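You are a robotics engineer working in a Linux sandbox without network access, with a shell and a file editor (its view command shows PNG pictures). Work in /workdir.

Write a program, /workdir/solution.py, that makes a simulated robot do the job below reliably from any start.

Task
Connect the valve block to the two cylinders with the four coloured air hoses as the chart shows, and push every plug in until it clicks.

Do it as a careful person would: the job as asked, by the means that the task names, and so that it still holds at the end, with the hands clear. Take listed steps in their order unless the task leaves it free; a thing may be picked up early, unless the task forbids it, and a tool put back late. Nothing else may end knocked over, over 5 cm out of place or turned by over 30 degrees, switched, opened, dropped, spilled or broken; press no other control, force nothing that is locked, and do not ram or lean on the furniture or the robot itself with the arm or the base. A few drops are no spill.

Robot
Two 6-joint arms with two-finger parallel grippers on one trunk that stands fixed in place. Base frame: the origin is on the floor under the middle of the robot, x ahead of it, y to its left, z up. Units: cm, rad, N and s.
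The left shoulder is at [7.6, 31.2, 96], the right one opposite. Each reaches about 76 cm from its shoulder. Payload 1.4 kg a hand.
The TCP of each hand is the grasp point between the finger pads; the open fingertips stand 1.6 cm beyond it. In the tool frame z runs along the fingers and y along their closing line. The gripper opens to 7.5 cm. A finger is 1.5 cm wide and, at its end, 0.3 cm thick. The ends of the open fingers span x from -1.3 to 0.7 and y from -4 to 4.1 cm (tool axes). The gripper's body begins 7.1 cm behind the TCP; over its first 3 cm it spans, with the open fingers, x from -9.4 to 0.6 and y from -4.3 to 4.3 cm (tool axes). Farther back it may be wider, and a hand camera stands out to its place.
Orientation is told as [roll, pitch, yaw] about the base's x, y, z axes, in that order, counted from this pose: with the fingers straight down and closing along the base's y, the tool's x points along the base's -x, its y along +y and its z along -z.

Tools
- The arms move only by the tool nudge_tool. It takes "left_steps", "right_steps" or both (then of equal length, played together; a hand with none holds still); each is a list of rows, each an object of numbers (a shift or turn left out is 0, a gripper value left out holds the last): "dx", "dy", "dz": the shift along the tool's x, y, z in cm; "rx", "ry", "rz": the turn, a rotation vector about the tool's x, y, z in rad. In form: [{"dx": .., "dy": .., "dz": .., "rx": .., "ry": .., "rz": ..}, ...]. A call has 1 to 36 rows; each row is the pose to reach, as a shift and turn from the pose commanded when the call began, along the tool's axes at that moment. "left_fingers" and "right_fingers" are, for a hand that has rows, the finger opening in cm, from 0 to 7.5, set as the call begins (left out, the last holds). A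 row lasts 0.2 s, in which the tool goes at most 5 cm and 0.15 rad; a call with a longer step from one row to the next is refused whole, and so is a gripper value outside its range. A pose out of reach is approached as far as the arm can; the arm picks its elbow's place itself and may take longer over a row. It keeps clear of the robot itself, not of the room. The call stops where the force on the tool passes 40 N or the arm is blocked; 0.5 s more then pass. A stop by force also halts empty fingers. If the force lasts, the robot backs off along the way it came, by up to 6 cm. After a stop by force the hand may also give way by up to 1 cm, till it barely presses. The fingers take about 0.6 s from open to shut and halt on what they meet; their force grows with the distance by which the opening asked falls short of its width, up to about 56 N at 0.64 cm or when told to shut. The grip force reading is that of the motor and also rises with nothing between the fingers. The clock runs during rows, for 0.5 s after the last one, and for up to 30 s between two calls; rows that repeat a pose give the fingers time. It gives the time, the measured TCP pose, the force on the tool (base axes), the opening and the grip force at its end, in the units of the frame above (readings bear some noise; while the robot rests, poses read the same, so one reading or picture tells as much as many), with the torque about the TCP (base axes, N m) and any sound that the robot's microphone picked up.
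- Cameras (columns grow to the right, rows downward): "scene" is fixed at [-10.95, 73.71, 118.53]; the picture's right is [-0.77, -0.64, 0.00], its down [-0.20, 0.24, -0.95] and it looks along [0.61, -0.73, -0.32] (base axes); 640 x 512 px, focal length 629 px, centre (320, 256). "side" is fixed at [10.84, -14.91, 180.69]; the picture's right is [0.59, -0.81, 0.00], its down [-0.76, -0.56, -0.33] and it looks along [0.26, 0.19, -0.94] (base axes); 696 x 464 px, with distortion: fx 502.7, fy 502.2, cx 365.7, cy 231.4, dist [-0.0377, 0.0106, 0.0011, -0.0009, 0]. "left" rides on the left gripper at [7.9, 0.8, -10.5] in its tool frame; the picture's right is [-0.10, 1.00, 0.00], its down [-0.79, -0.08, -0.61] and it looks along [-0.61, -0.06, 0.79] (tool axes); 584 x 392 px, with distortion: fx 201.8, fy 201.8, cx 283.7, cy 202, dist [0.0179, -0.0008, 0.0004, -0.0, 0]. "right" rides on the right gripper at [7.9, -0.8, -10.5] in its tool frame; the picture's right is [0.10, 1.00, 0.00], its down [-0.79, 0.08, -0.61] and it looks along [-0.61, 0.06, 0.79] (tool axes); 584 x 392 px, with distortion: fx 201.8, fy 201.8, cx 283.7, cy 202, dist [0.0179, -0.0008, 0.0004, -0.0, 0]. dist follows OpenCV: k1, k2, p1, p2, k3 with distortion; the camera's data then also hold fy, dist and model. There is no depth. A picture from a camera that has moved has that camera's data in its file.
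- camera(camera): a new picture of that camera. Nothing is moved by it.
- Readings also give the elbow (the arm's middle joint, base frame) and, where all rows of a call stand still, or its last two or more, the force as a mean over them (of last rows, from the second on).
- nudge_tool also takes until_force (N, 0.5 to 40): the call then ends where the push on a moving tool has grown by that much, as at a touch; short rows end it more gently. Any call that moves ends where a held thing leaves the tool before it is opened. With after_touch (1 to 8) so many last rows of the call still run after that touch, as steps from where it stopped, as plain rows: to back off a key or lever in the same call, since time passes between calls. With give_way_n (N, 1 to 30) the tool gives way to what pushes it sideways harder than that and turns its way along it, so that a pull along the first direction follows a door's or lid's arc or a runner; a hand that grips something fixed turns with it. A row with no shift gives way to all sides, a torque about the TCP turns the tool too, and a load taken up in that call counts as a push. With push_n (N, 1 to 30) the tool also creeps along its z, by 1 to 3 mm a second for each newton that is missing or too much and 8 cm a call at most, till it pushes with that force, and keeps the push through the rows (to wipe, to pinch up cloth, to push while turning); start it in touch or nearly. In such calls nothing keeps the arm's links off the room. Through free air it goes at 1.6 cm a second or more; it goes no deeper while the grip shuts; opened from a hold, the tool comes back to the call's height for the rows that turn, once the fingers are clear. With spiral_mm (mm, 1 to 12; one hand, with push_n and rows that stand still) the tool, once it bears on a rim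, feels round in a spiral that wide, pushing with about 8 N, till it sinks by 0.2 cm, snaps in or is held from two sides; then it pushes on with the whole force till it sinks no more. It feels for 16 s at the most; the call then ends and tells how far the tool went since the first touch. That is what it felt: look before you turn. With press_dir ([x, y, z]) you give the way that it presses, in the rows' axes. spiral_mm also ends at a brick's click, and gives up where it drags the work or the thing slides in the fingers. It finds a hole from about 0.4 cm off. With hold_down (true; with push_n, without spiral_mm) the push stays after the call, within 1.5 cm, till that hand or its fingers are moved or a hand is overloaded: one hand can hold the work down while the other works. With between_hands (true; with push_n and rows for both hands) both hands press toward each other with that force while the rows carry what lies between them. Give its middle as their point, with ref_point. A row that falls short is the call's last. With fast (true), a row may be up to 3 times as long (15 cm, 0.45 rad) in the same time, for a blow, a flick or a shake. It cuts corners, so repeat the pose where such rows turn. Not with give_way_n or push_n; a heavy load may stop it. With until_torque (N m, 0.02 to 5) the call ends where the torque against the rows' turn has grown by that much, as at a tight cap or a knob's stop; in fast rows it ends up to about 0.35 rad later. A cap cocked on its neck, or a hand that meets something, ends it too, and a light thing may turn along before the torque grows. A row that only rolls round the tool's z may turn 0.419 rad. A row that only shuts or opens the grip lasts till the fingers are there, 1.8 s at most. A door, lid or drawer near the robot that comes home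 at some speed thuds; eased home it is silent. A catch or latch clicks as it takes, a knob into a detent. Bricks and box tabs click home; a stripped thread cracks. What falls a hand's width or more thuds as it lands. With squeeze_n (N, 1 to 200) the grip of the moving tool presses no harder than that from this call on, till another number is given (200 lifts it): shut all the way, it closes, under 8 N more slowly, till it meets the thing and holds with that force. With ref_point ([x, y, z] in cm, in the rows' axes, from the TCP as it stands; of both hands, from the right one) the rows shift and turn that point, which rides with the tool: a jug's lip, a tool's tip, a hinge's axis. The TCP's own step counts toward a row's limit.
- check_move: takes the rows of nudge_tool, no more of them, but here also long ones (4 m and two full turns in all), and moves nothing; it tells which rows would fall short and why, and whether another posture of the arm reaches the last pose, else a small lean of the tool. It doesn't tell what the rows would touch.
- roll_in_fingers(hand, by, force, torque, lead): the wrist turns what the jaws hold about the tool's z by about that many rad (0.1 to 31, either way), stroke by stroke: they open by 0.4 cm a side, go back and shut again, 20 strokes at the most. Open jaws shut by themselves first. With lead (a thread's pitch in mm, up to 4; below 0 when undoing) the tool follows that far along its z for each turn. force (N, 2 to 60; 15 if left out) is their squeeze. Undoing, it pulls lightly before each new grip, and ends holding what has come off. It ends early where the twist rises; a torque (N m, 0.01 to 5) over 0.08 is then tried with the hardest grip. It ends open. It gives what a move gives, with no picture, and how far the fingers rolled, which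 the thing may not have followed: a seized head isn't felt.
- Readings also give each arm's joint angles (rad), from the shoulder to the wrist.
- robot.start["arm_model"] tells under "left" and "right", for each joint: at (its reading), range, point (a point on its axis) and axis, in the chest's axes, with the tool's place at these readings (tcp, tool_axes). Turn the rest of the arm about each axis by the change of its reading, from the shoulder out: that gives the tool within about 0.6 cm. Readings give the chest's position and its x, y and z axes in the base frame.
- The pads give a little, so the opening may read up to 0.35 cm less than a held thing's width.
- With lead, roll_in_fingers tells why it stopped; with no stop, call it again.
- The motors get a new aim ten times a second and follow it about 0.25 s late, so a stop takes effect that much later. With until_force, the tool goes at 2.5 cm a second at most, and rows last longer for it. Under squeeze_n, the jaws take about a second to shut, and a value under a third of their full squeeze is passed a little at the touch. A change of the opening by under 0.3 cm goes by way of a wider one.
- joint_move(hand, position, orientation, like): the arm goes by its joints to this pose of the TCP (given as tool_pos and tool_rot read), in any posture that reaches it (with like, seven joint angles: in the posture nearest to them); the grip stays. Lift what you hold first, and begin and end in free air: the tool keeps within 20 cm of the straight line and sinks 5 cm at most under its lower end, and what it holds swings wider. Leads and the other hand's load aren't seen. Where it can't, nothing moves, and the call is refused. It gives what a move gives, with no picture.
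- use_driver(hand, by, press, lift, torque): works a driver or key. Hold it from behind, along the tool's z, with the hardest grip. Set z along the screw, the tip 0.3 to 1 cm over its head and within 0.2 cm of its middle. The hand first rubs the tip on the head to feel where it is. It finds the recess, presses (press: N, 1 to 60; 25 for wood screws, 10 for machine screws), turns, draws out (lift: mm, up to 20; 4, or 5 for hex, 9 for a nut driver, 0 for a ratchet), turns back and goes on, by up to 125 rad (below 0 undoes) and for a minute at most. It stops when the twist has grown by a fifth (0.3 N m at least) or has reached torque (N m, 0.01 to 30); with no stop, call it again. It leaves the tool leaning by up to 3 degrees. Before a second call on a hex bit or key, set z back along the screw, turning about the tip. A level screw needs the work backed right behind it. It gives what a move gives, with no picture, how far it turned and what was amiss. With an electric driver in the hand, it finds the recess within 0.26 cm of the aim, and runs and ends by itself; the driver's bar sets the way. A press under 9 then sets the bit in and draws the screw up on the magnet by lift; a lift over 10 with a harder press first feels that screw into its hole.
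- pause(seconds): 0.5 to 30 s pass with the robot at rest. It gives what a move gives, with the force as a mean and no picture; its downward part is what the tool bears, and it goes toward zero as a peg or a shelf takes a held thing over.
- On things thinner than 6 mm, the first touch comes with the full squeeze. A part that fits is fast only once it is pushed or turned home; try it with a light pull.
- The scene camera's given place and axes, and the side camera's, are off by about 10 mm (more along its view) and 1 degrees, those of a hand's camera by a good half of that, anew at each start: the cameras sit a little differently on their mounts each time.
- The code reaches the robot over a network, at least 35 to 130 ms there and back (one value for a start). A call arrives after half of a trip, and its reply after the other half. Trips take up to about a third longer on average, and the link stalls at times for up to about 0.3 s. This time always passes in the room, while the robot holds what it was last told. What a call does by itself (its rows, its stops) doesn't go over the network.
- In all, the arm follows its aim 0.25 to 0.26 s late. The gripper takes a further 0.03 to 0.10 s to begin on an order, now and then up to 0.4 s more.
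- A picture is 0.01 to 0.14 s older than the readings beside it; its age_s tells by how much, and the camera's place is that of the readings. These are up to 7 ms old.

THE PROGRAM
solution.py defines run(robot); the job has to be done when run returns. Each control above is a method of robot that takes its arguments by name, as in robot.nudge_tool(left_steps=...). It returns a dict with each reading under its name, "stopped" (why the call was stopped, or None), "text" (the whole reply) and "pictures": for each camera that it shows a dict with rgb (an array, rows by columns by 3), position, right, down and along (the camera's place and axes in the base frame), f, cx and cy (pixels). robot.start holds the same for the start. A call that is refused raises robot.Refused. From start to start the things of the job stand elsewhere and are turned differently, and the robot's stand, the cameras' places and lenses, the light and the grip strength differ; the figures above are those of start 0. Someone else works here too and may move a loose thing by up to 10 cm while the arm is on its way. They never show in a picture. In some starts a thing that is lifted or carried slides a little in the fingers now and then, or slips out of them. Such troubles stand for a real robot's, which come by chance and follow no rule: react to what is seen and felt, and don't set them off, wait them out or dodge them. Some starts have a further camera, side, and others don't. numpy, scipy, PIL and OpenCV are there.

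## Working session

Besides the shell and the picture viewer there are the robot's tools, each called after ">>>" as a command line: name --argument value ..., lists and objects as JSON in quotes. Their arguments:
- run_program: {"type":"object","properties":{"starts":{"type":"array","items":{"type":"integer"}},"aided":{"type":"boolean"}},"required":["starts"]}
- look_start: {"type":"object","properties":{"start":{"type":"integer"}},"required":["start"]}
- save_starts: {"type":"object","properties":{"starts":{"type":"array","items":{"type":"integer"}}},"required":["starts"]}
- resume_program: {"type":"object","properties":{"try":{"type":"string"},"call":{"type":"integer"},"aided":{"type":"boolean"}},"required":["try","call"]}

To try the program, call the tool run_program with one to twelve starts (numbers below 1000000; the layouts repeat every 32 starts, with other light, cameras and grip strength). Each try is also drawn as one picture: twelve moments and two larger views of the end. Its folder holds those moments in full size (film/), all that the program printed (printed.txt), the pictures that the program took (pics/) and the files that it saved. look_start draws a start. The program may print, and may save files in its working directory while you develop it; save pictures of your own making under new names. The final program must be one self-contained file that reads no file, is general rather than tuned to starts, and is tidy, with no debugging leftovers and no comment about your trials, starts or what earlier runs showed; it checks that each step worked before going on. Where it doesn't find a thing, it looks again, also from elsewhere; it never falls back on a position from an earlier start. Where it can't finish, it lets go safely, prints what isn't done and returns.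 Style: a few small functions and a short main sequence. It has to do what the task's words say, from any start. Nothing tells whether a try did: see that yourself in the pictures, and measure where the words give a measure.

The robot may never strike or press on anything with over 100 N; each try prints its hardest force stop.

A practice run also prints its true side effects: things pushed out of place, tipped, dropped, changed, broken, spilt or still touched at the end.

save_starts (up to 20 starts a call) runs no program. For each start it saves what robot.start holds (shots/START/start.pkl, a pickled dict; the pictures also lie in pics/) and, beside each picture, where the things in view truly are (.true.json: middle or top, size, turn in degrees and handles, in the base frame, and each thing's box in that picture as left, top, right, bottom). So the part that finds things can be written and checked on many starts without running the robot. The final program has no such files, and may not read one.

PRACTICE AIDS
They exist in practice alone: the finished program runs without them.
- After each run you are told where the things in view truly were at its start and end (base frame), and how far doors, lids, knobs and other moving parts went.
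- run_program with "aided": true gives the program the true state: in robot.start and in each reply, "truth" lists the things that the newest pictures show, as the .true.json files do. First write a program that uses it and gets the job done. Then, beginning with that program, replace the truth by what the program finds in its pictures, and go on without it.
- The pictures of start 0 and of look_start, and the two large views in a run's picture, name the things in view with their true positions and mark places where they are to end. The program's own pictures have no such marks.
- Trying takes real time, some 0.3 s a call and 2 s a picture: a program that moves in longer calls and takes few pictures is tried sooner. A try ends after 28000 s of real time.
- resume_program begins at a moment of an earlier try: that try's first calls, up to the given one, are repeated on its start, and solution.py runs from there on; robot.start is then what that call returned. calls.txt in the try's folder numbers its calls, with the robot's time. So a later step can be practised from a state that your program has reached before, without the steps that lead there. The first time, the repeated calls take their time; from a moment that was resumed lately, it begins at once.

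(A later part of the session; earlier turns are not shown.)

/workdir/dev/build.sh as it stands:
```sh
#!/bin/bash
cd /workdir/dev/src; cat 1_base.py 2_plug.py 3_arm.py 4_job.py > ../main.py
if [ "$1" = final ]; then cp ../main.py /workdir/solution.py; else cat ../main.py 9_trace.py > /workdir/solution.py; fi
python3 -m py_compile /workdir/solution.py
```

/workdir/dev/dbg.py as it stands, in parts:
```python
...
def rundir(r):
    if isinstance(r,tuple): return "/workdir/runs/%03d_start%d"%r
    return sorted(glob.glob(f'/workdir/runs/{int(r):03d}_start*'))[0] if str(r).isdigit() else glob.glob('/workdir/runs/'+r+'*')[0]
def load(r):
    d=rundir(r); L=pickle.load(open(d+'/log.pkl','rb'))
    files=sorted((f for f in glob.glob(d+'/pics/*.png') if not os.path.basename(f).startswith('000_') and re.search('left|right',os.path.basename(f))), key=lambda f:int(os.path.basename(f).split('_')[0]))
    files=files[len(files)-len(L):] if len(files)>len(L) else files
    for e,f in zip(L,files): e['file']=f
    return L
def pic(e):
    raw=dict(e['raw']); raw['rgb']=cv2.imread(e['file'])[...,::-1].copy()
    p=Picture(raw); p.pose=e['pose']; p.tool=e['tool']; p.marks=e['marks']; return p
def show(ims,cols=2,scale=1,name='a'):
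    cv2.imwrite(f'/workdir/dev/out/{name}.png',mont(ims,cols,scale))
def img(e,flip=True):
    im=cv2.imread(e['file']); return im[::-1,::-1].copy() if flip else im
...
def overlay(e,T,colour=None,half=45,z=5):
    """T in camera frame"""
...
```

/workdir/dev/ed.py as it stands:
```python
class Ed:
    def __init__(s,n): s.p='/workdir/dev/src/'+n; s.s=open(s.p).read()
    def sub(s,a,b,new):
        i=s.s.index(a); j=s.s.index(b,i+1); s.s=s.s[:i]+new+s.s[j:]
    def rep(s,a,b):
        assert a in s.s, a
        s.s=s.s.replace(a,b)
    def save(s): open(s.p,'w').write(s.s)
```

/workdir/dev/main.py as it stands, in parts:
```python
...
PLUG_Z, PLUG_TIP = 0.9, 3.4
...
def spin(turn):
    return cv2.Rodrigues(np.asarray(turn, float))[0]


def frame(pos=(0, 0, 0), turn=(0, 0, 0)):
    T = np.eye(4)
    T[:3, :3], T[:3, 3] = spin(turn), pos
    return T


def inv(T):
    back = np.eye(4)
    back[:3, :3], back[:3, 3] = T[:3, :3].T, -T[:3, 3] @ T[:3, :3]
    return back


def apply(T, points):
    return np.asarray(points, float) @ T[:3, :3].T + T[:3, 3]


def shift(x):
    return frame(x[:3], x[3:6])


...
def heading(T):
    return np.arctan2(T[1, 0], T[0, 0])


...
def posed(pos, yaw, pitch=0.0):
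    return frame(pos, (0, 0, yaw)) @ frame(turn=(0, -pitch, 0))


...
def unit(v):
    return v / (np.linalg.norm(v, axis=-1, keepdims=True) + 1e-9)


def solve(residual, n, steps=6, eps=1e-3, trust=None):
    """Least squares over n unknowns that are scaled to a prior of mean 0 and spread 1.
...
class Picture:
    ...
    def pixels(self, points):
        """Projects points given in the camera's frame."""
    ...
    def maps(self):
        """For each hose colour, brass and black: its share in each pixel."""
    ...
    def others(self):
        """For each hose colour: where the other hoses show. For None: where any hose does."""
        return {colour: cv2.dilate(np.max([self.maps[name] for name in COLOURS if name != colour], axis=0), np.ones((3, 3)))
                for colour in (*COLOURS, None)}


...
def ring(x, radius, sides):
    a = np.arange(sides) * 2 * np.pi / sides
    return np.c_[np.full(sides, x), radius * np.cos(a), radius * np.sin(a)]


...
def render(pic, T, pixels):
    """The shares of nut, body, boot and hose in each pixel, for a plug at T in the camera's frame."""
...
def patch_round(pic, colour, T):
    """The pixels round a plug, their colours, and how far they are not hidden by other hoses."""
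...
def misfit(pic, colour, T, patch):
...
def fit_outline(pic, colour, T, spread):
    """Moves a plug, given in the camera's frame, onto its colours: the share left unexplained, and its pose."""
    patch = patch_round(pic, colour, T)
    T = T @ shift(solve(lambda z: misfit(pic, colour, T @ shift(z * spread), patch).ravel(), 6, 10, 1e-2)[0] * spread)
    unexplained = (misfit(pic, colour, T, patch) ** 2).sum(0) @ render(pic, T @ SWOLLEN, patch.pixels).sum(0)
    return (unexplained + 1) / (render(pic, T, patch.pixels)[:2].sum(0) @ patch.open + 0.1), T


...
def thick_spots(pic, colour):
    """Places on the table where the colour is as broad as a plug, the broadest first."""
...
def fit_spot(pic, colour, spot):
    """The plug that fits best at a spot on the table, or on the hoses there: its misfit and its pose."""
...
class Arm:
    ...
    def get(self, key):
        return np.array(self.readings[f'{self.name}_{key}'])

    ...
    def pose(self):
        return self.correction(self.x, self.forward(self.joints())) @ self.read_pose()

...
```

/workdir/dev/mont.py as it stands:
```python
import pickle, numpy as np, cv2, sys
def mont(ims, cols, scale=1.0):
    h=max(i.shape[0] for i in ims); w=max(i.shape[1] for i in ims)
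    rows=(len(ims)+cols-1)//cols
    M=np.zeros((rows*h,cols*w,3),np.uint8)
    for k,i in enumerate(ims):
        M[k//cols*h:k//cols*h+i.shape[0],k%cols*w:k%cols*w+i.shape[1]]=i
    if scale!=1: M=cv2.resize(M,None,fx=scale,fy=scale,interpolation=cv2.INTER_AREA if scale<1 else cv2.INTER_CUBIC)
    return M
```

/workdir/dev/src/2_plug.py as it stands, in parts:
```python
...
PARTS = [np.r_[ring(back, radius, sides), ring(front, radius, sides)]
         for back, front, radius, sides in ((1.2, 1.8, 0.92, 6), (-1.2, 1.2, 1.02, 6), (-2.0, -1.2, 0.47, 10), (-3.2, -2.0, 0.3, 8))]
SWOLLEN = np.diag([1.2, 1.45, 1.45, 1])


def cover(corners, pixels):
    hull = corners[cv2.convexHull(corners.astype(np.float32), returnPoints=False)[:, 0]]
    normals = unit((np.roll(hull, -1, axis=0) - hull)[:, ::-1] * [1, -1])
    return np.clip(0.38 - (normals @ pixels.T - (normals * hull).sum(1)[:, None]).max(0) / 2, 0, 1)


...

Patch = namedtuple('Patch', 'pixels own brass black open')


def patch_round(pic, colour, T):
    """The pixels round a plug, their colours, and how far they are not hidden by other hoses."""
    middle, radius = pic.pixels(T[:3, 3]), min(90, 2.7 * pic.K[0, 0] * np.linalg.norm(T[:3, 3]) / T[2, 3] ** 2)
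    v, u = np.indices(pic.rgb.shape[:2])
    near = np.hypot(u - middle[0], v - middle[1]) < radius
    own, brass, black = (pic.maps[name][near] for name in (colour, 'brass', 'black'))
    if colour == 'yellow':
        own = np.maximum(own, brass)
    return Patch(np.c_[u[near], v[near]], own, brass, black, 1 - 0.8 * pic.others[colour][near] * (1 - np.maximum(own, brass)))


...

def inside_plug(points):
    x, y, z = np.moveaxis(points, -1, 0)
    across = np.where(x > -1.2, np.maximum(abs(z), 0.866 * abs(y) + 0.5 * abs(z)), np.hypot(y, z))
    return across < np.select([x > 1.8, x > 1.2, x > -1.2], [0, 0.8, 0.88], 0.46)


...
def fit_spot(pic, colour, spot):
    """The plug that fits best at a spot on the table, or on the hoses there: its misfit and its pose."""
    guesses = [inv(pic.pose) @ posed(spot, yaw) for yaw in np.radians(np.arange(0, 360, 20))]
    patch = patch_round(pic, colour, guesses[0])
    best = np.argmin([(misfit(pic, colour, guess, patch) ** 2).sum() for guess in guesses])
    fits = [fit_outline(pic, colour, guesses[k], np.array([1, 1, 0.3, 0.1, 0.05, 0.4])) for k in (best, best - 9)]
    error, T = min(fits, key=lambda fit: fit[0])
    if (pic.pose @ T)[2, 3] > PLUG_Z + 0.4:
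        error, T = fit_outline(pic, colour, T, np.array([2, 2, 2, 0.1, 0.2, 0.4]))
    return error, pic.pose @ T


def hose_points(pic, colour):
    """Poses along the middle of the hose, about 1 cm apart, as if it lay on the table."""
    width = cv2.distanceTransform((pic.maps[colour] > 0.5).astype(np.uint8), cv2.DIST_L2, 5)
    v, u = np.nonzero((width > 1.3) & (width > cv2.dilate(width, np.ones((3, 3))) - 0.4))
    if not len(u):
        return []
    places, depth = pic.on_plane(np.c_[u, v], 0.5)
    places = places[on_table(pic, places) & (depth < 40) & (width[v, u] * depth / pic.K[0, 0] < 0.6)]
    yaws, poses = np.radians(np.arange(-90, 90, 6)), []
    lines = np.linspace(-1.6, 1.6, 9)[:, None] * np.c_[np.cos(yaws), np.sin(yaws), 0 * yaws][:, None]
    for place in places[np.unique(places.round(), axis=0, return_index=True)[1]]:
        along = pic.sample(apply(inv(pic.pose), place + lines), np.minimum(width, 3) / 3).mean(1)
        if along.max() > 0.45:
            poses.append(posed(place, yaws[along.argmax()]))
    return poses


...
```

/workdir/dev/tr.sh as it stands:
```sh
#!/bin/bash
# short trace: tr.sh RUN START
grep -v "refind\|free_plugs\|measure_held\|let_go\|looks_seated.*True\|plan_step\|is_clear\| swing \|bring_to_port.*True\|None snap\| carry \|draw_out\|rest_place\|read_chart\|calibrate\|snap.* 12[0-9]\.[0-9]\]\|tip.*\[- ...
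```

View /workdir/runs/023_start16/film.png

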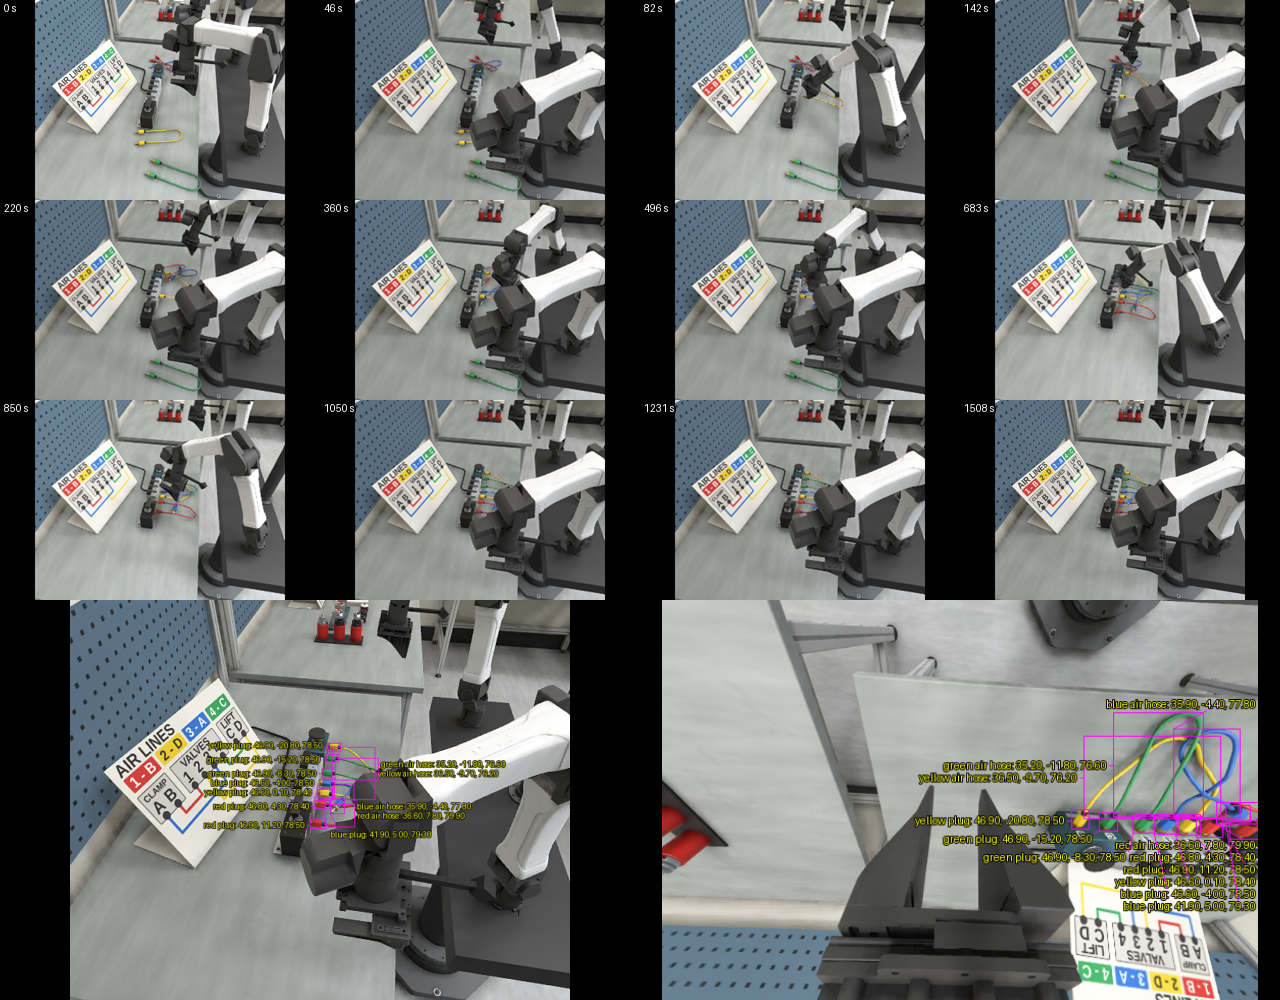

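```bash
cd /workdir/dev; cat > q.py <<'E'
from dbg import *
L=load((23,16))
ks=(34,36,39,41,45,46,52,59,61,74,81,134)
show([img(L[k])[80:] for k in ks],3,0.9)
for k in ks: print(k,[ (t['centre'],t.get('tilt')) for t in L[k]['truth'] if t['name']=='blue plug'])
E
python3 q.py; awk '$1>=150 && $1<=190' ../runs/023_start16/trace.txt | grep "free_plugs\|bring" | cut -c1-130 | head -20
```

```text
34 [([54.6, -26.8, 74.9], 90), ([57.3, -31.7, 74.9], 88)]
36 [([34.3, -37.7, 75.1], 83), ([44.3, -32.0, 74.9], 90)]
39 [([38.9, -27.4, 75.2], 76), ([45.6, -16.8, 74.9], 90)]
41 [([38.7, -33.3, 75.2], 80), ([43.0, -20.7, 74.9], 90)]
45 [([38.6, -33.3, 75.2], 80), ([43.0, -20.7, 74.9], 90)]
46 [([40.5, -3.8, 85.4], 90), ([45.9, -4.1, 75.3], 68)]
52 [([46.9, -4.1, 78.5], 90), ([46.7, 2.2, 75.0], 82)]
59 [([46.9, -4.1, 78.5], 90), ([46.7, 2.2, 75.0], 82)]
61 [([46.6, -4.0, 78.5], 89), ([45.4, 0.9, 75.2], 81)]
74 [([46.6, -4.1, 78.5], 90), ([34.1, 2.9, 75.3], 69)]
81 [([46.6, -4.1, 78.5], 90), ([38.5, 4.4, 75.5], 64)]
134 [([46.6, -4.1, 78.5], 90), ([38.6, 4.9, 75.4], 65)]
154   249   free_plugs  pic46/17 blue -> [<-1.4 -2.4 0.76 y50 p-17>] 
155   252  bring_to_port  blue right 3 -> True 
169   272    free_plugs  pic50/16 blue -> [] 
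171   274    free_plugs  pic51/13 blue -> [] 
173   276    free_plugs  pic52/18 blue -> [] 
175   278   free_plugs  pic53/16 blue -> [] 
177   280   free_plugs  pic54/13 blue -> [] 
179   283   free_plugs  pic55/14 blue -> [] 
181   286   free_plugs  pic56/19 blue -> [] 
183   288   free_plugs  pic57/12 blue -> [] 
186   295   free_plugs  pic58/17 blue -> [<-1.4 3.4 0.94 y77 p-1>] 
188   297    free_plugs  pic59/17 blue -> [<-1.4 3.6 1.04 y80 p1>] 
```

View /workdir/dev/out/a.png

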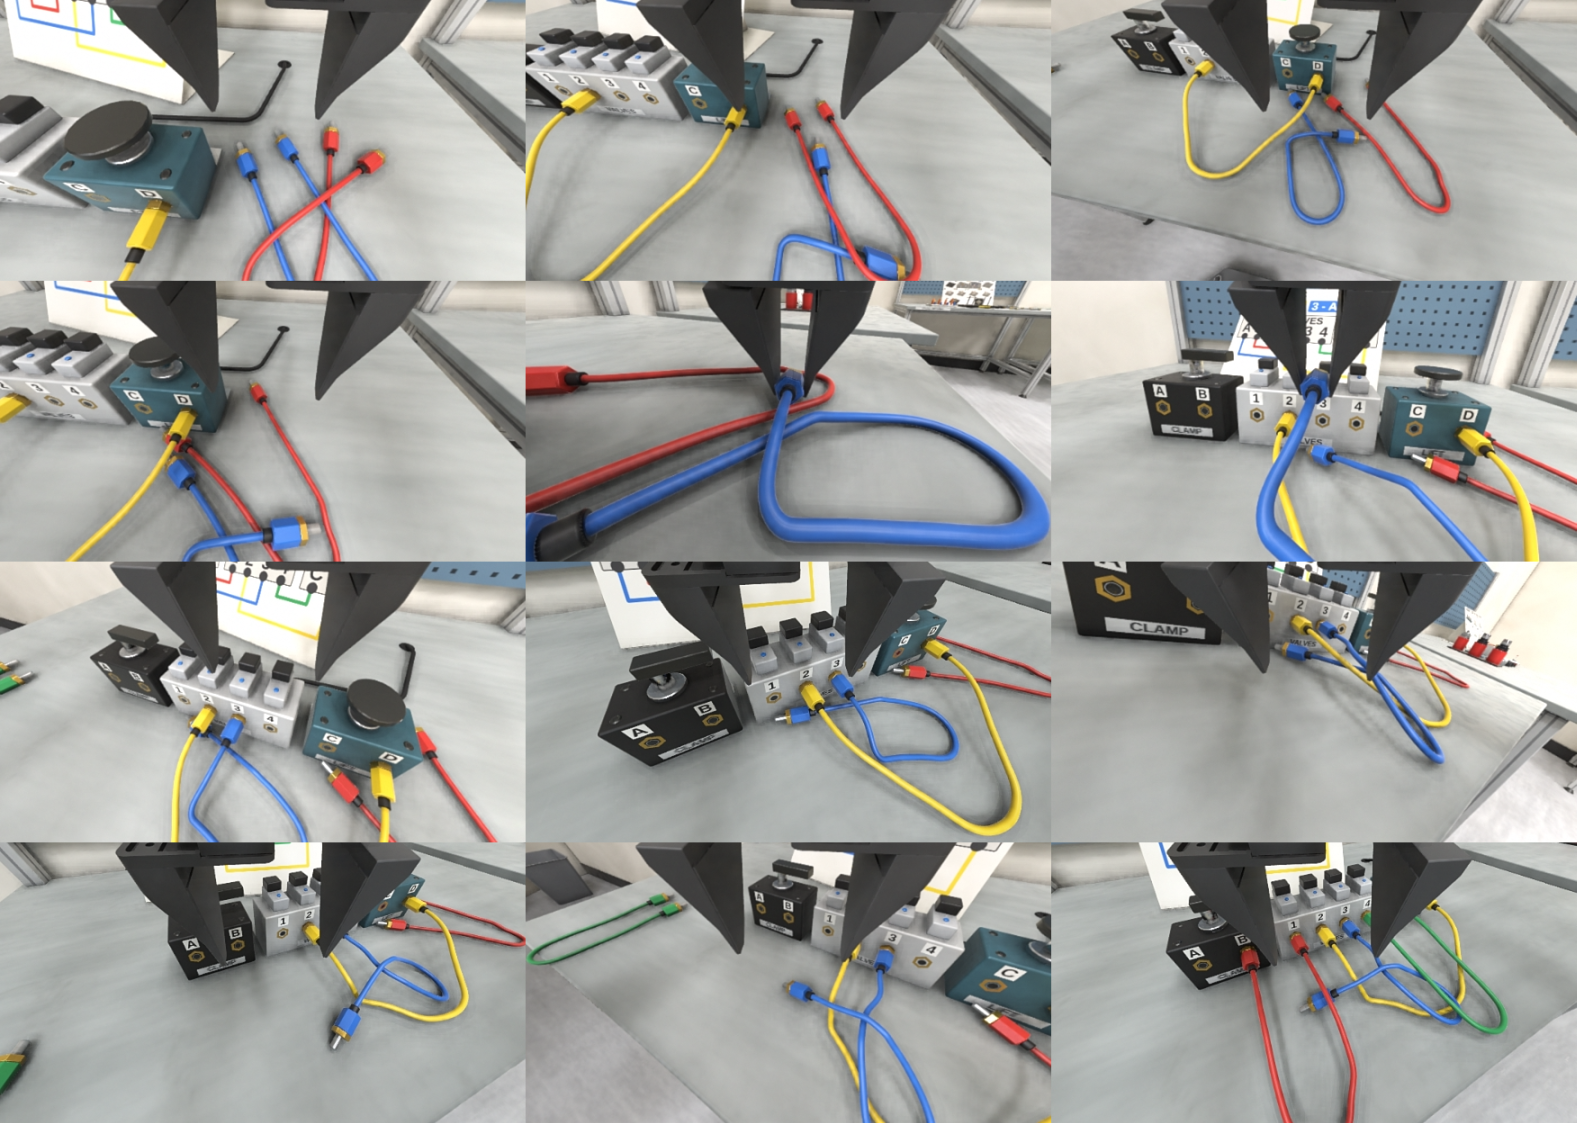

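```bash
cd /workdir
cd dev; cat > bench.py <<'E'
"""collect (picture, colour, guess, truth) for locate/refind pictures"""
from dbg import *
import re
RUNS=[(20,10),(20,1),(21,23),(21,16),(21,3),(21,22),(22,26),(22,6),(22,16),(22,3),(23,6),(23,23),(23,16),(23,21)]
def block(L):
    for e in L[::-1]:
        ys=[t['centre'] for t in e['truth'] or [] if t['name']=='yellow plug' and abs(t['centre'][2]-78.5)<.15 and abs(t['centre'][0]-46.8)<.25]
        if len(ys)==2: return np.array([48.0,(ys[0][1]+ys[1][1])/2+(18.8-2.1)/2,74])
cases=[]
for r in RUNS:
    try: L=load(r)
    except Exception as ex: print(r,ex); continue
    b=block(L); seen=[]
    if b is None: print(r,'no block'); continue
    for line in open(rundir(r)+'/trace.txt'):
        m=re.search(r'(refind|free_plugs) +pic(\d+)/\d+ (\w+) (.*)',line)
        if not m: continue
        e=L[int(m[2])]; ps=[[float(v) for v in g] for g in re.findall(r'<(\S+) (\S+) (\S+) y(\S+) p(\S+?)>',m[4])]
        tr=[(np.array(t['centre'])-b,t.get('tilt',90)) for t in e['truth'] or [] if t['name']==m[3]+' plug']
        if not tr: continue
        for g in (ps[:1] if m[1]=='refind' else ps):
            c,tilt=min(tr,key=lambda t:np.linalg.norm(t[0][:2]-g[:2]))
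            if np.linalg.norm(c[:2]-g[:2])>6: continue
            key=np.r_[c,e['pose'][:3,3]/3]
            if any(np.linalg.norm(key-k)<0.9 for k in seen): continue
            seen.append(key)
            cases.append(dict(kind=m[1],run=r,k=int(m[2]),e={k:v for k,v in e.items() if k!='truth'},colour=m[3],guess=g,centre=c,tilt=tilt))
print(len(cases), sum(c['tilt']<82 for c in cases), sum(c['centre'][2]>1.6 for c in cases))
pickle.dump(cases,open('out/cases.pkl','wb'))
E
python3 bench.py; ./tr.sh 23 6 | grep -v "push from\|tip \|snap\|study" | cut -c1-130 | sed -n 7,16p
```

```text
769 69 15
 95   141  locate  blue -> [pic34/10 [<2.9 -31.4 0.59 y-7 p0> <3.6 -25.1 0.62 y-7 p0>]] 
 98   147  take  blue Plan(R <2.9 -31.4 0.90 y-6 p0> lean 0.30 at -4.5,0.0 None) -> True 
106   167  lay_down  blue R <-4.5 0.0 0.50 y180 p-17> -> None 
110   172  locate  blue -> [pic36/17 [<-4.2 -31.1 0.67 y-1 p0> <-3.9 -23.3 0.59 y3 p1>]] 
117   179    !! ['take'] stopped in row 3 (R hand): the force on the tool passed its limit at 40 N (the readings are from after th
119   182  take  blue Plan(R <-4.2 -31.1 0.67 y-1 p0> lean 0.65 at -0.5,0.0 3) -> False 
121   184  locate  blue -> [pic40/19 [<-4.1 -31.1 0.63 y-0 p-0> <-3.9 -23.4 0.64 y4 p-0>]] 
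130   193  take  blue Plan(R <-4.1 -31.1 0.63 y-0 p-0> lean 0.65 at -0.5,0.0 3) -> True 
160   246  plug_in  blue R 3 -> True 
165   256  locate  blue -> [pic54/14 [<-6.3 9.5 0.68 y32 p1>]] 
```

```bash
cd /workdir/dev; cat > ev.py <<'E'
from dbg import *
import main, importlib, time
from multiprocessing import Pool
cases=pickle.load(open('out/cases.pkl','rb'))
def guess(c): g=c['guess']; return posed(g[:3],np.radians(g[3]),np.radians(g[4]))
def score(c,W):
    d=c['centre']-apply(W,(0.7,0,0)); d=spin((0,0,heading(W))).T@d
    return np.r_[-d, abs(np.degrees(np.arcsin(W[2,0])))-abs(90-c['tilt'])]
def report(name,sel,R):
    R=np.array(R); tilted=np.array([abs(90-c['tilt'])>8 or c['centre'][2]>1.3 for c in sel])
    for lab,m in (('flat',~tilted),('tilt',tilted)):
        r=R[m]; print(f"{name:10s}{lab} n={m.sum():3d} err50/90/99 {np.percentile(r[:,0],[50,90,99])} >.5:{(r[:,0]>.5).sum()} >.3:{(r[:,0]>.3).sum()} mean {r[:,1:].mean(0)} sd {r[:,1:].std(0)} bad {(np.linalg.norm(r[:,1:4],axis=1)>.9).sum()}")
def run_all(f,sel):
    with Pool(2) as p: return p.map(f,sel,chunksize=8)
E
cat > q.py <<'E'
from ev import *
cv2.setNumThreads(1)
def f(c):
    p=pic(c['e']); err,T=fit_outline(p,c['colour'],inv(p.pose)@guess(c),np.r_[1,1,.4,.1,.1,.3]); return np.r_[err,score(c,p.pose@T)]
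def g(c):
    p=pic(c['e']); sp=thick_spots(p,c['colour']); s=min(sp,key=lambda s:np.linalg.norm(s[:2]-c['guess'][:2])) if sp else np.array(c['guess'][:3])
    err,W=fit_spot(p,c['colour'],s); return np.r_[err,score(c,W)]
t=time.time()
for kind,fn in (('refind',f),('free_plugs',g)):
    sel=[c for c in cases if c['kind']==kind]; report(kind,sel,run_all(fn,sel))
print(time.time()-t)
E
OMP_NUM_THREADS=1 python3 q.py
```

```text
refind    flat n=290 err50/90/99 [0.11 0.19 0.29] >.5:1 >.3:3 mean [ 0.1   0.01 -0.08  0.88] sd [0.17 0.16 0.28 1.29] bad 8
refind    tilt n= 48 err50/90/99 [0.38 0.66 1.21] >.5:16 >.3:28 mean [ 1.04  0.09 -0.94 -6.77] sd [0.91 0.33 0.86 8.49] bad 29
free_plugsflat n=389 err50/90/99 [0.06 0.13 0.3 ] >.5:1 >.3:4 mean [ 0.18  0.07 -0.17  0.6 ] sd [0.3  0.84 0.26 1.65] bad 24
free_plugstilt n= 42 err50/90/99 [0.07 0.19 0.34] >.5:0 >.3:1 mean [ 0.54  0.08 -0.75 -8.19] sd [0.54 0.42 1.54 6.97] bad 15
92.64980292320251
```

```bash
cd /workdir/dev; cat > q.py <<'E'
from ev import *
sel=[c for c in cases if c['kind']=='refind' and (abs(90-c['tilt'])>8 or c['centre'][2]>1.3)]
ims=[]
for c in sel[::4]:
    p=pic(c['e']); col=c['colour']
    err,T=fit_outline(p,col,inv(p.pose)@guess(c),np.r_[1,1,.4,.1,.1,.3])
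    W=posed(c['centre'],heading(p.pose@T),-np.radians(abs(90-c['tilt'])))@frame((-.7,0,0))
    e2,T2=fit_outline(p,col,inv(p.pose)@W,np.r_[1,1,.4,.3,.1,.3])
    pa=patch_round(p,col,T2)
    print(c['run'],c['k'],c['centre'],c['tilt'],'%.2f'%err,score(c,p.pose@T),'| %.2f'%e2,score(c,p.pose@T2), [int((misfit(p,col,t,pa)**2).sum()) for t in (T,T2)])
    ims+=overlay(c['e'],T,None,40,3)+overlay(c['e'],inv(p.pose)@W,col,40,3)
show(ims,6,1)
E
python3 q.py
```

```text
(21, 23) 146 [-11.2  -3.8   3.6] 100 0.48 [ 1.63  0.1  -1.29  3.71] | 0.10 [ 0.3   0.02 -0.12 -5.41] [337, 83]
(21, 23) 158 [-11.   -2.    3.7] 99 0.04 [ 0.89 -0.01 -0.67  4.64] | 0.03 [ 0.29 -0.05 -0.13 -1.18] [75, 70]
(23, 23) 25 [-3.2 29.5  1.3] 104 0.03 [ 0.06  0.13  0.04 -0.01] | 0.51 [-0.17  0.21  0.34 -0.72] [242, 506]
(23, 23) 111 [ -2.7 -11.3   1.1] 79 0.19 [ 0.41  0.05 -0.35 -0.61] | 0.18 [ 0.2   0.04 -0.21  1.18] [104, 101]
(23, 16) 42 [ -9.3 -31.3   1.2] 80 0.16 [ 0.3   0.1  -0.15 -1.88] | 0.17 [ 0.25  0.08 -0.15 -0.5 ] [90, 86]
(23, 16) 80 [-9.5  6.4  1.5] 64 0.10 [ 0.18  0.06 -0.36 -1.82] | 0.11 [ 0.07  0.03 -0.19 -0.87] [47, 45]
(23, 16) 91 [-9.5  6.4  1.5] 64 0.47 [  1.58   0.27  -2.2  -20.71] | 0.47 [ 1.69  0.52 -2.31  1.88] [275, 218]
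(23, 16) 146 [-9.3  6.9  1.4] 65 0.51 [  1.21   0.77  -2.36 -10.68] | 0.67 [  1.6    0.93  -2.84 -18.57] [295, 341]
(23, 16) 154 [-9.2  6.8  1.5] 65 0.19 [  0.77  -0.3   -1.06 -12.75] | 0.13 [-0.03 -0.1  -0.   -1.06] [80, 55]
(23, 16) 190 [-9.6  7.1  1.3] 68 0.42 [  0.58   0.03  -0.44 -18.75] | 0.36 [-0.08  0.21 -0.28  8.08] [197, 190]
(23, 16) 202 [-9.6  7.1  1.3] 68 0.18 [ 0.45 -0.12 -0.64 -5.82] | 0.16 [ 0.19 -0.07 -0.24 -1.  ] [55, 50]
(23, 16) 299 [-9.   6.7  1.3] 70 0.39 [  0.31  -0.16  -0.35 -14.76] | 0.17 [-0.24 -0.04  0.12  1.76] [263, 147]
```

View /workdir/dev/out/a.png

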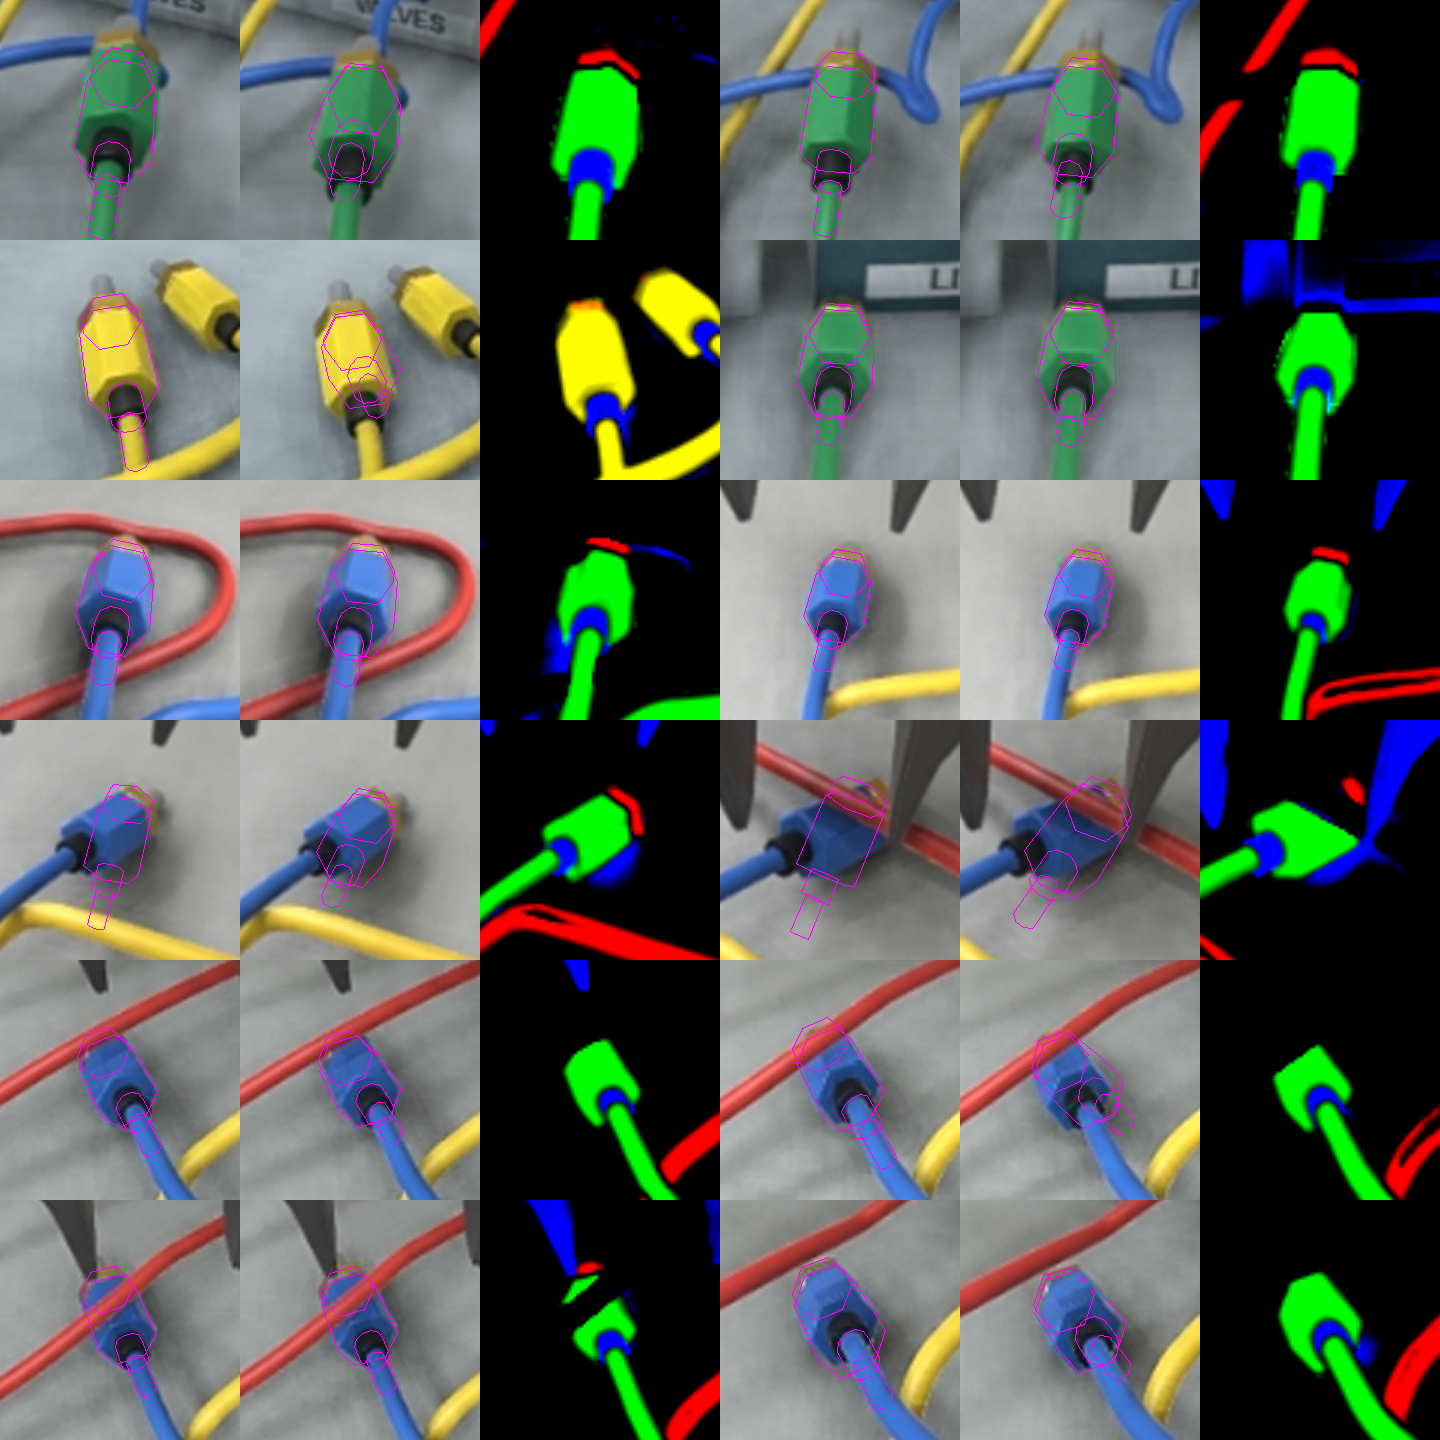

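```bash
cd /workdir/dev; cat > q.py <<'E'
from ev import *
import sys
cv2.setNumThreads(1)
def cover(corners, pixels, blur):
    hull = corners[cv2.convexHull(corners.astype(np.float32), returnPoints=False)[:, 0]]
    normals = unit((np.roll(hull, -1, axis=0) - hull)[:, ::-1] * [1, -1])
    return np.clip(0.5 - ((normals @ pixels.T - (normals * hull).sum(1)[:, None]).max(0) + OFF) / blur, 0, 1)
OFF=0.24
BL=[2]
main.cover=lambda c,p: cover(c,p,BL[0])
OUT=np.r_[PARTS[0],PARTS[1],ring(3.4,.43,6)]
def fit(p,col,T,spread,stages,table=8):
    full=patch_round(p,col,T)
    for blur,stride in stages:
        BL[0]=blur; m=(full.pixels%stride==0).all(1); patch=Patch(*(a[m] for a in full))
        def res(z):
            U=T@shift(z*spread)
            return np.r_[stride*misfit(p,col,U,patch).ravel(), table*min(0,apply(p.pose@U,OUT)[:,2].min())]
        T=T@shift(solve(res,6,10,1e-2)[0]*spread)
    BL[0]=2
    un=(misfit(p,col,T,full)**2).sum(0)
    return (un@render(p,T@SWOLLEN,full.pixels).sum(0)+1)/(render(p,T,full.pixels)[:2].sum(0)@full.open+.1),T,un.sum()
V={}
def v(f): V[f.__name__]=f; return f
S=np.r_[1,1,1,.2,.2,.3]
@v
def twice(p,col,T): return fit(p,col,T,S,((2,2),(2,2),(2,1)),0)
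@v
def c2f(p,col,T): return fit(p,col,T,S,((6,2),(3,2),(2,1)),0)
@v
def c2ft(p,col,T): return fit(p,col,T,S,((6,2),(3,2),(2,1)),15)
@v
def multi(p,col,T):
    r=min((fit(p,col,T@frame(turn=t),S,((5,2),(2.5,2)),15) for t in ((0,0,0),(.5,.3,0))),key=lambda r:r[2])
    return fit(p,col,r[1],S,((2,1),),15)
def f(a):
    n,c=a; p=pic(c['e']); err,T,_=V[n](p,c['colour'],inv(p.pose)@guess(c)); return np.r_[err,score(c,p.pose@T)]
ref=[c for c in cases if c['kind']=='refind']
sel=[c for i,c in enumerate(ref) if i%3==0 or abs(90-c['tilt'])>8 or c['centre'][2]>1.3]
for n in V:
    t=time.time(); report(n,sel,run_all(f,[(n,c) for c in sel])); print(' %.2f s each'%((time.time()-t)*2/len(sel)))
E
OMP_NUM_THREADS=1 python3 q.py
```

```text
twice     flat n= 95 err50/90/99 [0.11 0.2  0.23] >.5:0 >.3:1 mean [-0.03  0.02  0.01  0.9 ] sd [0.19 0.17 0.28 0.98] bad 2
twice     tilt n= 48 err50/90/99 [0.23 0.6  0.84] >.5:11 >.3:23 mean [ 1.03  0.14 -0.94  2.08] sd [ 1.59  0.53  1.55 10.27] bad 20
 0.25 s each
c2f       flat n= 95 err50/90/99 [0.11 0.2  0.23] >.5:0 >.3:1 mean [-0.03  0.02  0.01  0.81] sd [0.23 0.17 0.3  0.79] bad 2
c2f       tilt n= 48 err50/90/99 [0.19 0.57 0.68] >.5:9 >.3:17 mean [ 0.85  0.07 -0.73  1.86] sd [1.66 0.68 1.32 9.63] bad 18
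 0.21 s each
c2ft      flat n= 95 err50/90/99 [0.11 0.2  0.23] >.5:0 >.3:1 mean [-0.11  0.02  0.06  0.93] sd [0.19 0.16 0.27 0.95] bad 1
c2ft      tilt n= 48 err50/90/99 [0.19 0.6  0.9 ] >.5:9 >.3:17 mean [ 0.1   0.12 -0.   -3.08] sd [0.38 0.16 0.29 7.55] bad 6
 0.26 s each
multi     flat n= 95 err50/90/99 [0.12 0.2  0.24] >.5:0 >.3:1 mean [-0.12  0.02  0.07  0.9 ] sd [0.19 0.16 0.27 0.94] bad 1
multi     tilt n= 48 err50/90/99 [0.18 0.59 0.91] >.5:8 >.3:14 mean [ 0.02  0.11  0.04 -2.76] sd [0.39 0.17 0.3  7.63] bad 4
 0.33 s each
```

```bash
cd /workdir/dev; python3 - <<'E'
from ed import Ed
e=Ed('2_plug.py')
e.sub("def cover(corners, pixels):","Patch = namedtuple",'''def cover(corners, pixels, blur):
    hull = corners[cv2.convexHull(corners.astype(np.float32), returnPoints=False)[:, 0]]
    normals = unit((np.roll(hull, -1, axis=0) - hull)[:, ::-1] * [1, -1])
    outside = (normals @ pixels.T - (normals * hull).sum(1)[:, None]).max(0) + 0.24
    return np.clip(0.5 - outside / blur, 0, 1)


def render(pic, T, pixels, blur=2):
    """The shares of nut, body, boot and hose in each pixel, for a plug at T in the camera's frame."""
    shares = np.array([cover(pic.pixels(apply(T, part)), pixels, blur) for part in PARTS])
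    free = np.ones(len(pixels))
    for k in (3, 2, 1, 0) if T[:3, 0] @ T[:3, 3] > 0 else (0, 1, 2, 3):
        shares[k] = np.minimum(shares[k], free)
        free -= shares[k]
    return shares


''')
e.sub("def patch_round(pic, colour, T):","def inside_plug",'''def patch_round(pic, colour, T, stride):
    """The pixels round a plug, their colours, and how far they are not hidden by other hoses."""
    middle, radius = pic.pixels(T[:3, 3]), min(90, 2.7 * pic.K[0, 0] * np.linalg.norm(T[:3, 3]) / T[2, 3] ** 2)
    v, u = np.mgrid[:pic.rgb.shape[0]:stride, :pic.rgb.shape[1]:stride]
    near = np.hypot(u - middle[0], v - middle[1]) < radius
    u, v = u[near], v[near]
    own, brass, black = (pic.maps[name][v, u] for name in (colour, 'brass', 'black'))
    if colour == 'yellow':
        own = np.maximum(own, brass)
    return Patch(np.c_[u, v], own, brass, black, 1 - 0.8 * pic.others[colour][v, u] * (1 - np.maximum(own, brass)))


def misfit(pic, colour, T, patch, blur=2):
    nut, body, boot, hose = render(pic, T, patch.pixels, blur)
    if colour == 'yellow':
        errors = nut + body + hose - patch.own, 0.3 * nut * np.clip(patch.own - 2 * patch.brass + 0.5, 0, 1)
    else:
        errors = body + hose - patch.own, 0.7 * (nut - patch.brass)
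    return (*errors, 0.7 * boot * (1 - patch.black)) * patch.open


def fit_outline(pic, colour, T, spread):
    """Moves a plug, given in the camera's frame, onto its colours: the share left unexplained, and its pose."""
    def residual(z):
        moved = T @ shift(z * spread)
        sunk = min(0, apply(pic.pose @ moved, SOLID)[:, 2].min())
        return np.r_[stride * misfit(pic, colour, moved, patch, blur).ravel(), 15 * sunk]
    for blur, stride in ((6, 2), (3, 2), (2, 1)):
        patch = patch_round(pic, colour, T, stride)
        T = T @ shift(solve(residual, 6, 10, 1e-2)[0] * spread)
    unexplained = (misfit(pic, colour, T, patch) ** 2).sum(0) @ render(pic, T @ SWOLLEN, patch.pixels).sum(0)
    return (unexplained + 1) / (render(pic, T, patch.pixels)[:2].sum(0) @ patch.open + 0.1), T


''')
e.rep("SWOLLEN = ","SOLID = np.r_[PARTS[0], PARTS[1], ring(PLUG_TIP, 0.43, 6)]\nSWOLLEN = ")
e.sub("    patch = patch_round(pic, colour, guesses[0])","def hose_points",'''    patch = patch_round(pic, colour, guesses[0], 1)
    best = np.argmin([(misfit(pic, colour, guess, patch) ** 2).sum() for guess in guesses])
    fits = [fit_outline(pic, colour, guesses[k], np.array([1, 1, 0.5, 0.1, 0.1, 0.4])) for k in (best, best - 9)]
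    error, T = min(fits, key=lambda fit: fit[0])
    return error, pic.pose @ T


''')
e.save()
E
./build.sh; cat > q.py <<'E'
from ev import *
cv2.setNumThreads(1)
def f(c):
    p=pic(c['e']); err,T=fit_outline(p,c['colour'],inv(p.pose)@guess(c),np.r_[1,1,1,.2,.2,.3]); return np.r_[err,score(c,p.pose@T)]
def moved(c):
    p=pic(c['e']); rs=np.random.RandomState(c['k']); a=rs.rand()*6.28; r=2+rs.rand()*6
    err,T=fit_outline(p,c['colour'],inv(p.pose)@frame((r*np.cos(a),r*np.sin(a),0))@guess(c),np.r_[1,1,1,.2,.2,.3]); return np.r_[err,score(c,p.pose@T)]
def g(c):
    p=pic(c['e']); sp=thick_spots(p,c['colour']); s=min(sp,key=lambda s:np.linalg.norm(s[:2]-c['guess'][:2])) if sp else np.array(c['guess'][:3])
    err,W=fit_spot(p,c['colour'],s); return np.r_[err,score(c,W)]
t=time.time()
for kind,fn in (('refind',f),('free_plugs',g),('refind',moved)):
    sel=[c for i,c in enumerate(cases) if c['kind']==kind and (i%2==0 or abs(90-c['tilt'])>8 or c['centre'][2]>1.3)]; R=np.array(run_all(fn,sel)); report(kind,sel,R)
    if fn is moved:
        far=np.linalg.norm(R[:,1:4],axis=1)>1; print('moved',far.sum(),np.sort(R[far,0])[:40])
    else:
        for c,r in zip(sel,R):
            if np.linalg.norm(r[1:4])>1.0: print('   ',c['run'],c['k'],c['centre'],c['tilt'],r, c['e']['marks'])
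print(time.time()-t)
E
OMP_NUM_THREADS=1 python3 q.py
```

```text
refind    flat n=145 err50/90/99 [0.11 0.19 0.28] >.5:1 >.3:1 mean [-0.14  0.01  0.09  1.  ] sd [0.3  0.16 0.38 0.94] bad 3
refind    tilt n= 48 err50/90/99 [0.18 0.61 0.92] >.5:9 >.3:17 mean [ 0.12  0.12 -0.02 -3.52] sd [0.38 0.17 0.28 7.42] bad 6
    (22, 3) 39 [ -3.8 -31.1   0.9] 90 [ 0.3  -2.27 -0.6   3.87  4.83] 9
    (22, 3) 41 [ -3.8 -31.1   0.9] 90 [ 0.58 -2.24 -0.58  2.41  3.59] 7
    (23, 16) 85 [-9.5  6.4  1.5] 64 [  1.13   1.06   0.19  -0.51 -12.76] 9
    (23, 16) 143 [-9.3  6.9  1.4] 65 [ 0.63 -0.79  0.41  0.59  2.  ] 5
    (23, 16) 190 [-9.6  7.1  1.3] 68 [ 0.18 -0.58  0.38  0.9  -5.97] 5
free_plugsflat n=194 err50/90/99 [0.06 0.13 0.25] >.5:0 >.3:2 mean [0.06 0.09 0.04 2.31] sd [0.24 1.15 0.15 5.06] bad 8
free_plugstilt n= 42 err50/90/99 [0.06 0.16 0.3 ] >.5:0 >.3:1 mean [ 0.23  0.04 -0.39 -2.35] sd [0.54 0.3  1.53 5.81] bad 3
    (21, 23) 8 [14.1 12.7  0.9] 90 [ 0.06  1.03 -0.09  0.63 20.87] 17
    (21, 23) 18 [12.9 18.7  0.9] 90 [ 0.08  0.64 -0.19  1.02 39.33] 19
    (21, 23) 25 [14.1 12.7  0.9] 90 [ 0.17  1.03  0.17  0.77 27.06] 21
    (21, 16) 22 [-7.5  1.6 11. ] 92 [  0.37   3.43   1.68 -10.05   6.73] 23
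    (21, 3) 63 [  0.5 -30.7   1. ] 92 [ 0.44  2.   -0.13  0.21 16.63] 18
    (21, 3) 84 [ -3.8 -28.9   0.9] 91 [ 0.03 -0.2   0.58  0.79  6.83] 18
    (21, 3) 102 [-9.3  5.1  0.9] 90 [ 0.36  0.34 15.94  0.53 21.63] 14
    (22, 26) 8 [20.1 25.3  0.9] 90 [ 0.14  1.41 -0.03  0.22  6.78] 21
    (22, 26) 85 [-10.6  -2.2   2.9] 98 [ 0.06  0.73  0.55 -1.2   4.22] 9
    (23, 23) 19 [12.9 18.7  0.9] 90 [ 0.09  0.6  -0.18  0.9  34.1 ] 19
refind    flat n=145 err50/90/99 [1.07 1.24 1.47] >.5:140 >.3:144 mean [ 0.42  0.17  0.44 24.81] sd [ 4.06  3.53  0.48 12.26] bad 139
refind    tilt n= 48 err50/90/99 [1.08 1.3  1.49] >.5:46 >.3:48 mean [ 0.36  0.59  0.04 13.3 ] sd [ 3.91  3.64  1.14 17.71] bad 46
moved 184 [0.27 0.3  0.43 0.44 0.45 0.47 0.47 0.51 0.52 0.54 0.56 0.56 0.58 0.58 0.59 0.59 0.62 0.62 0.64 0.66 0.73 0.73 0.75 0.78 0.78 0.79 0.83 0.84 0.85 0.86 0.87 0.87 0.87 0.88 0.88 0.88 0.89 0.89 0.9
 0.9 ]
86.70312523841858
```

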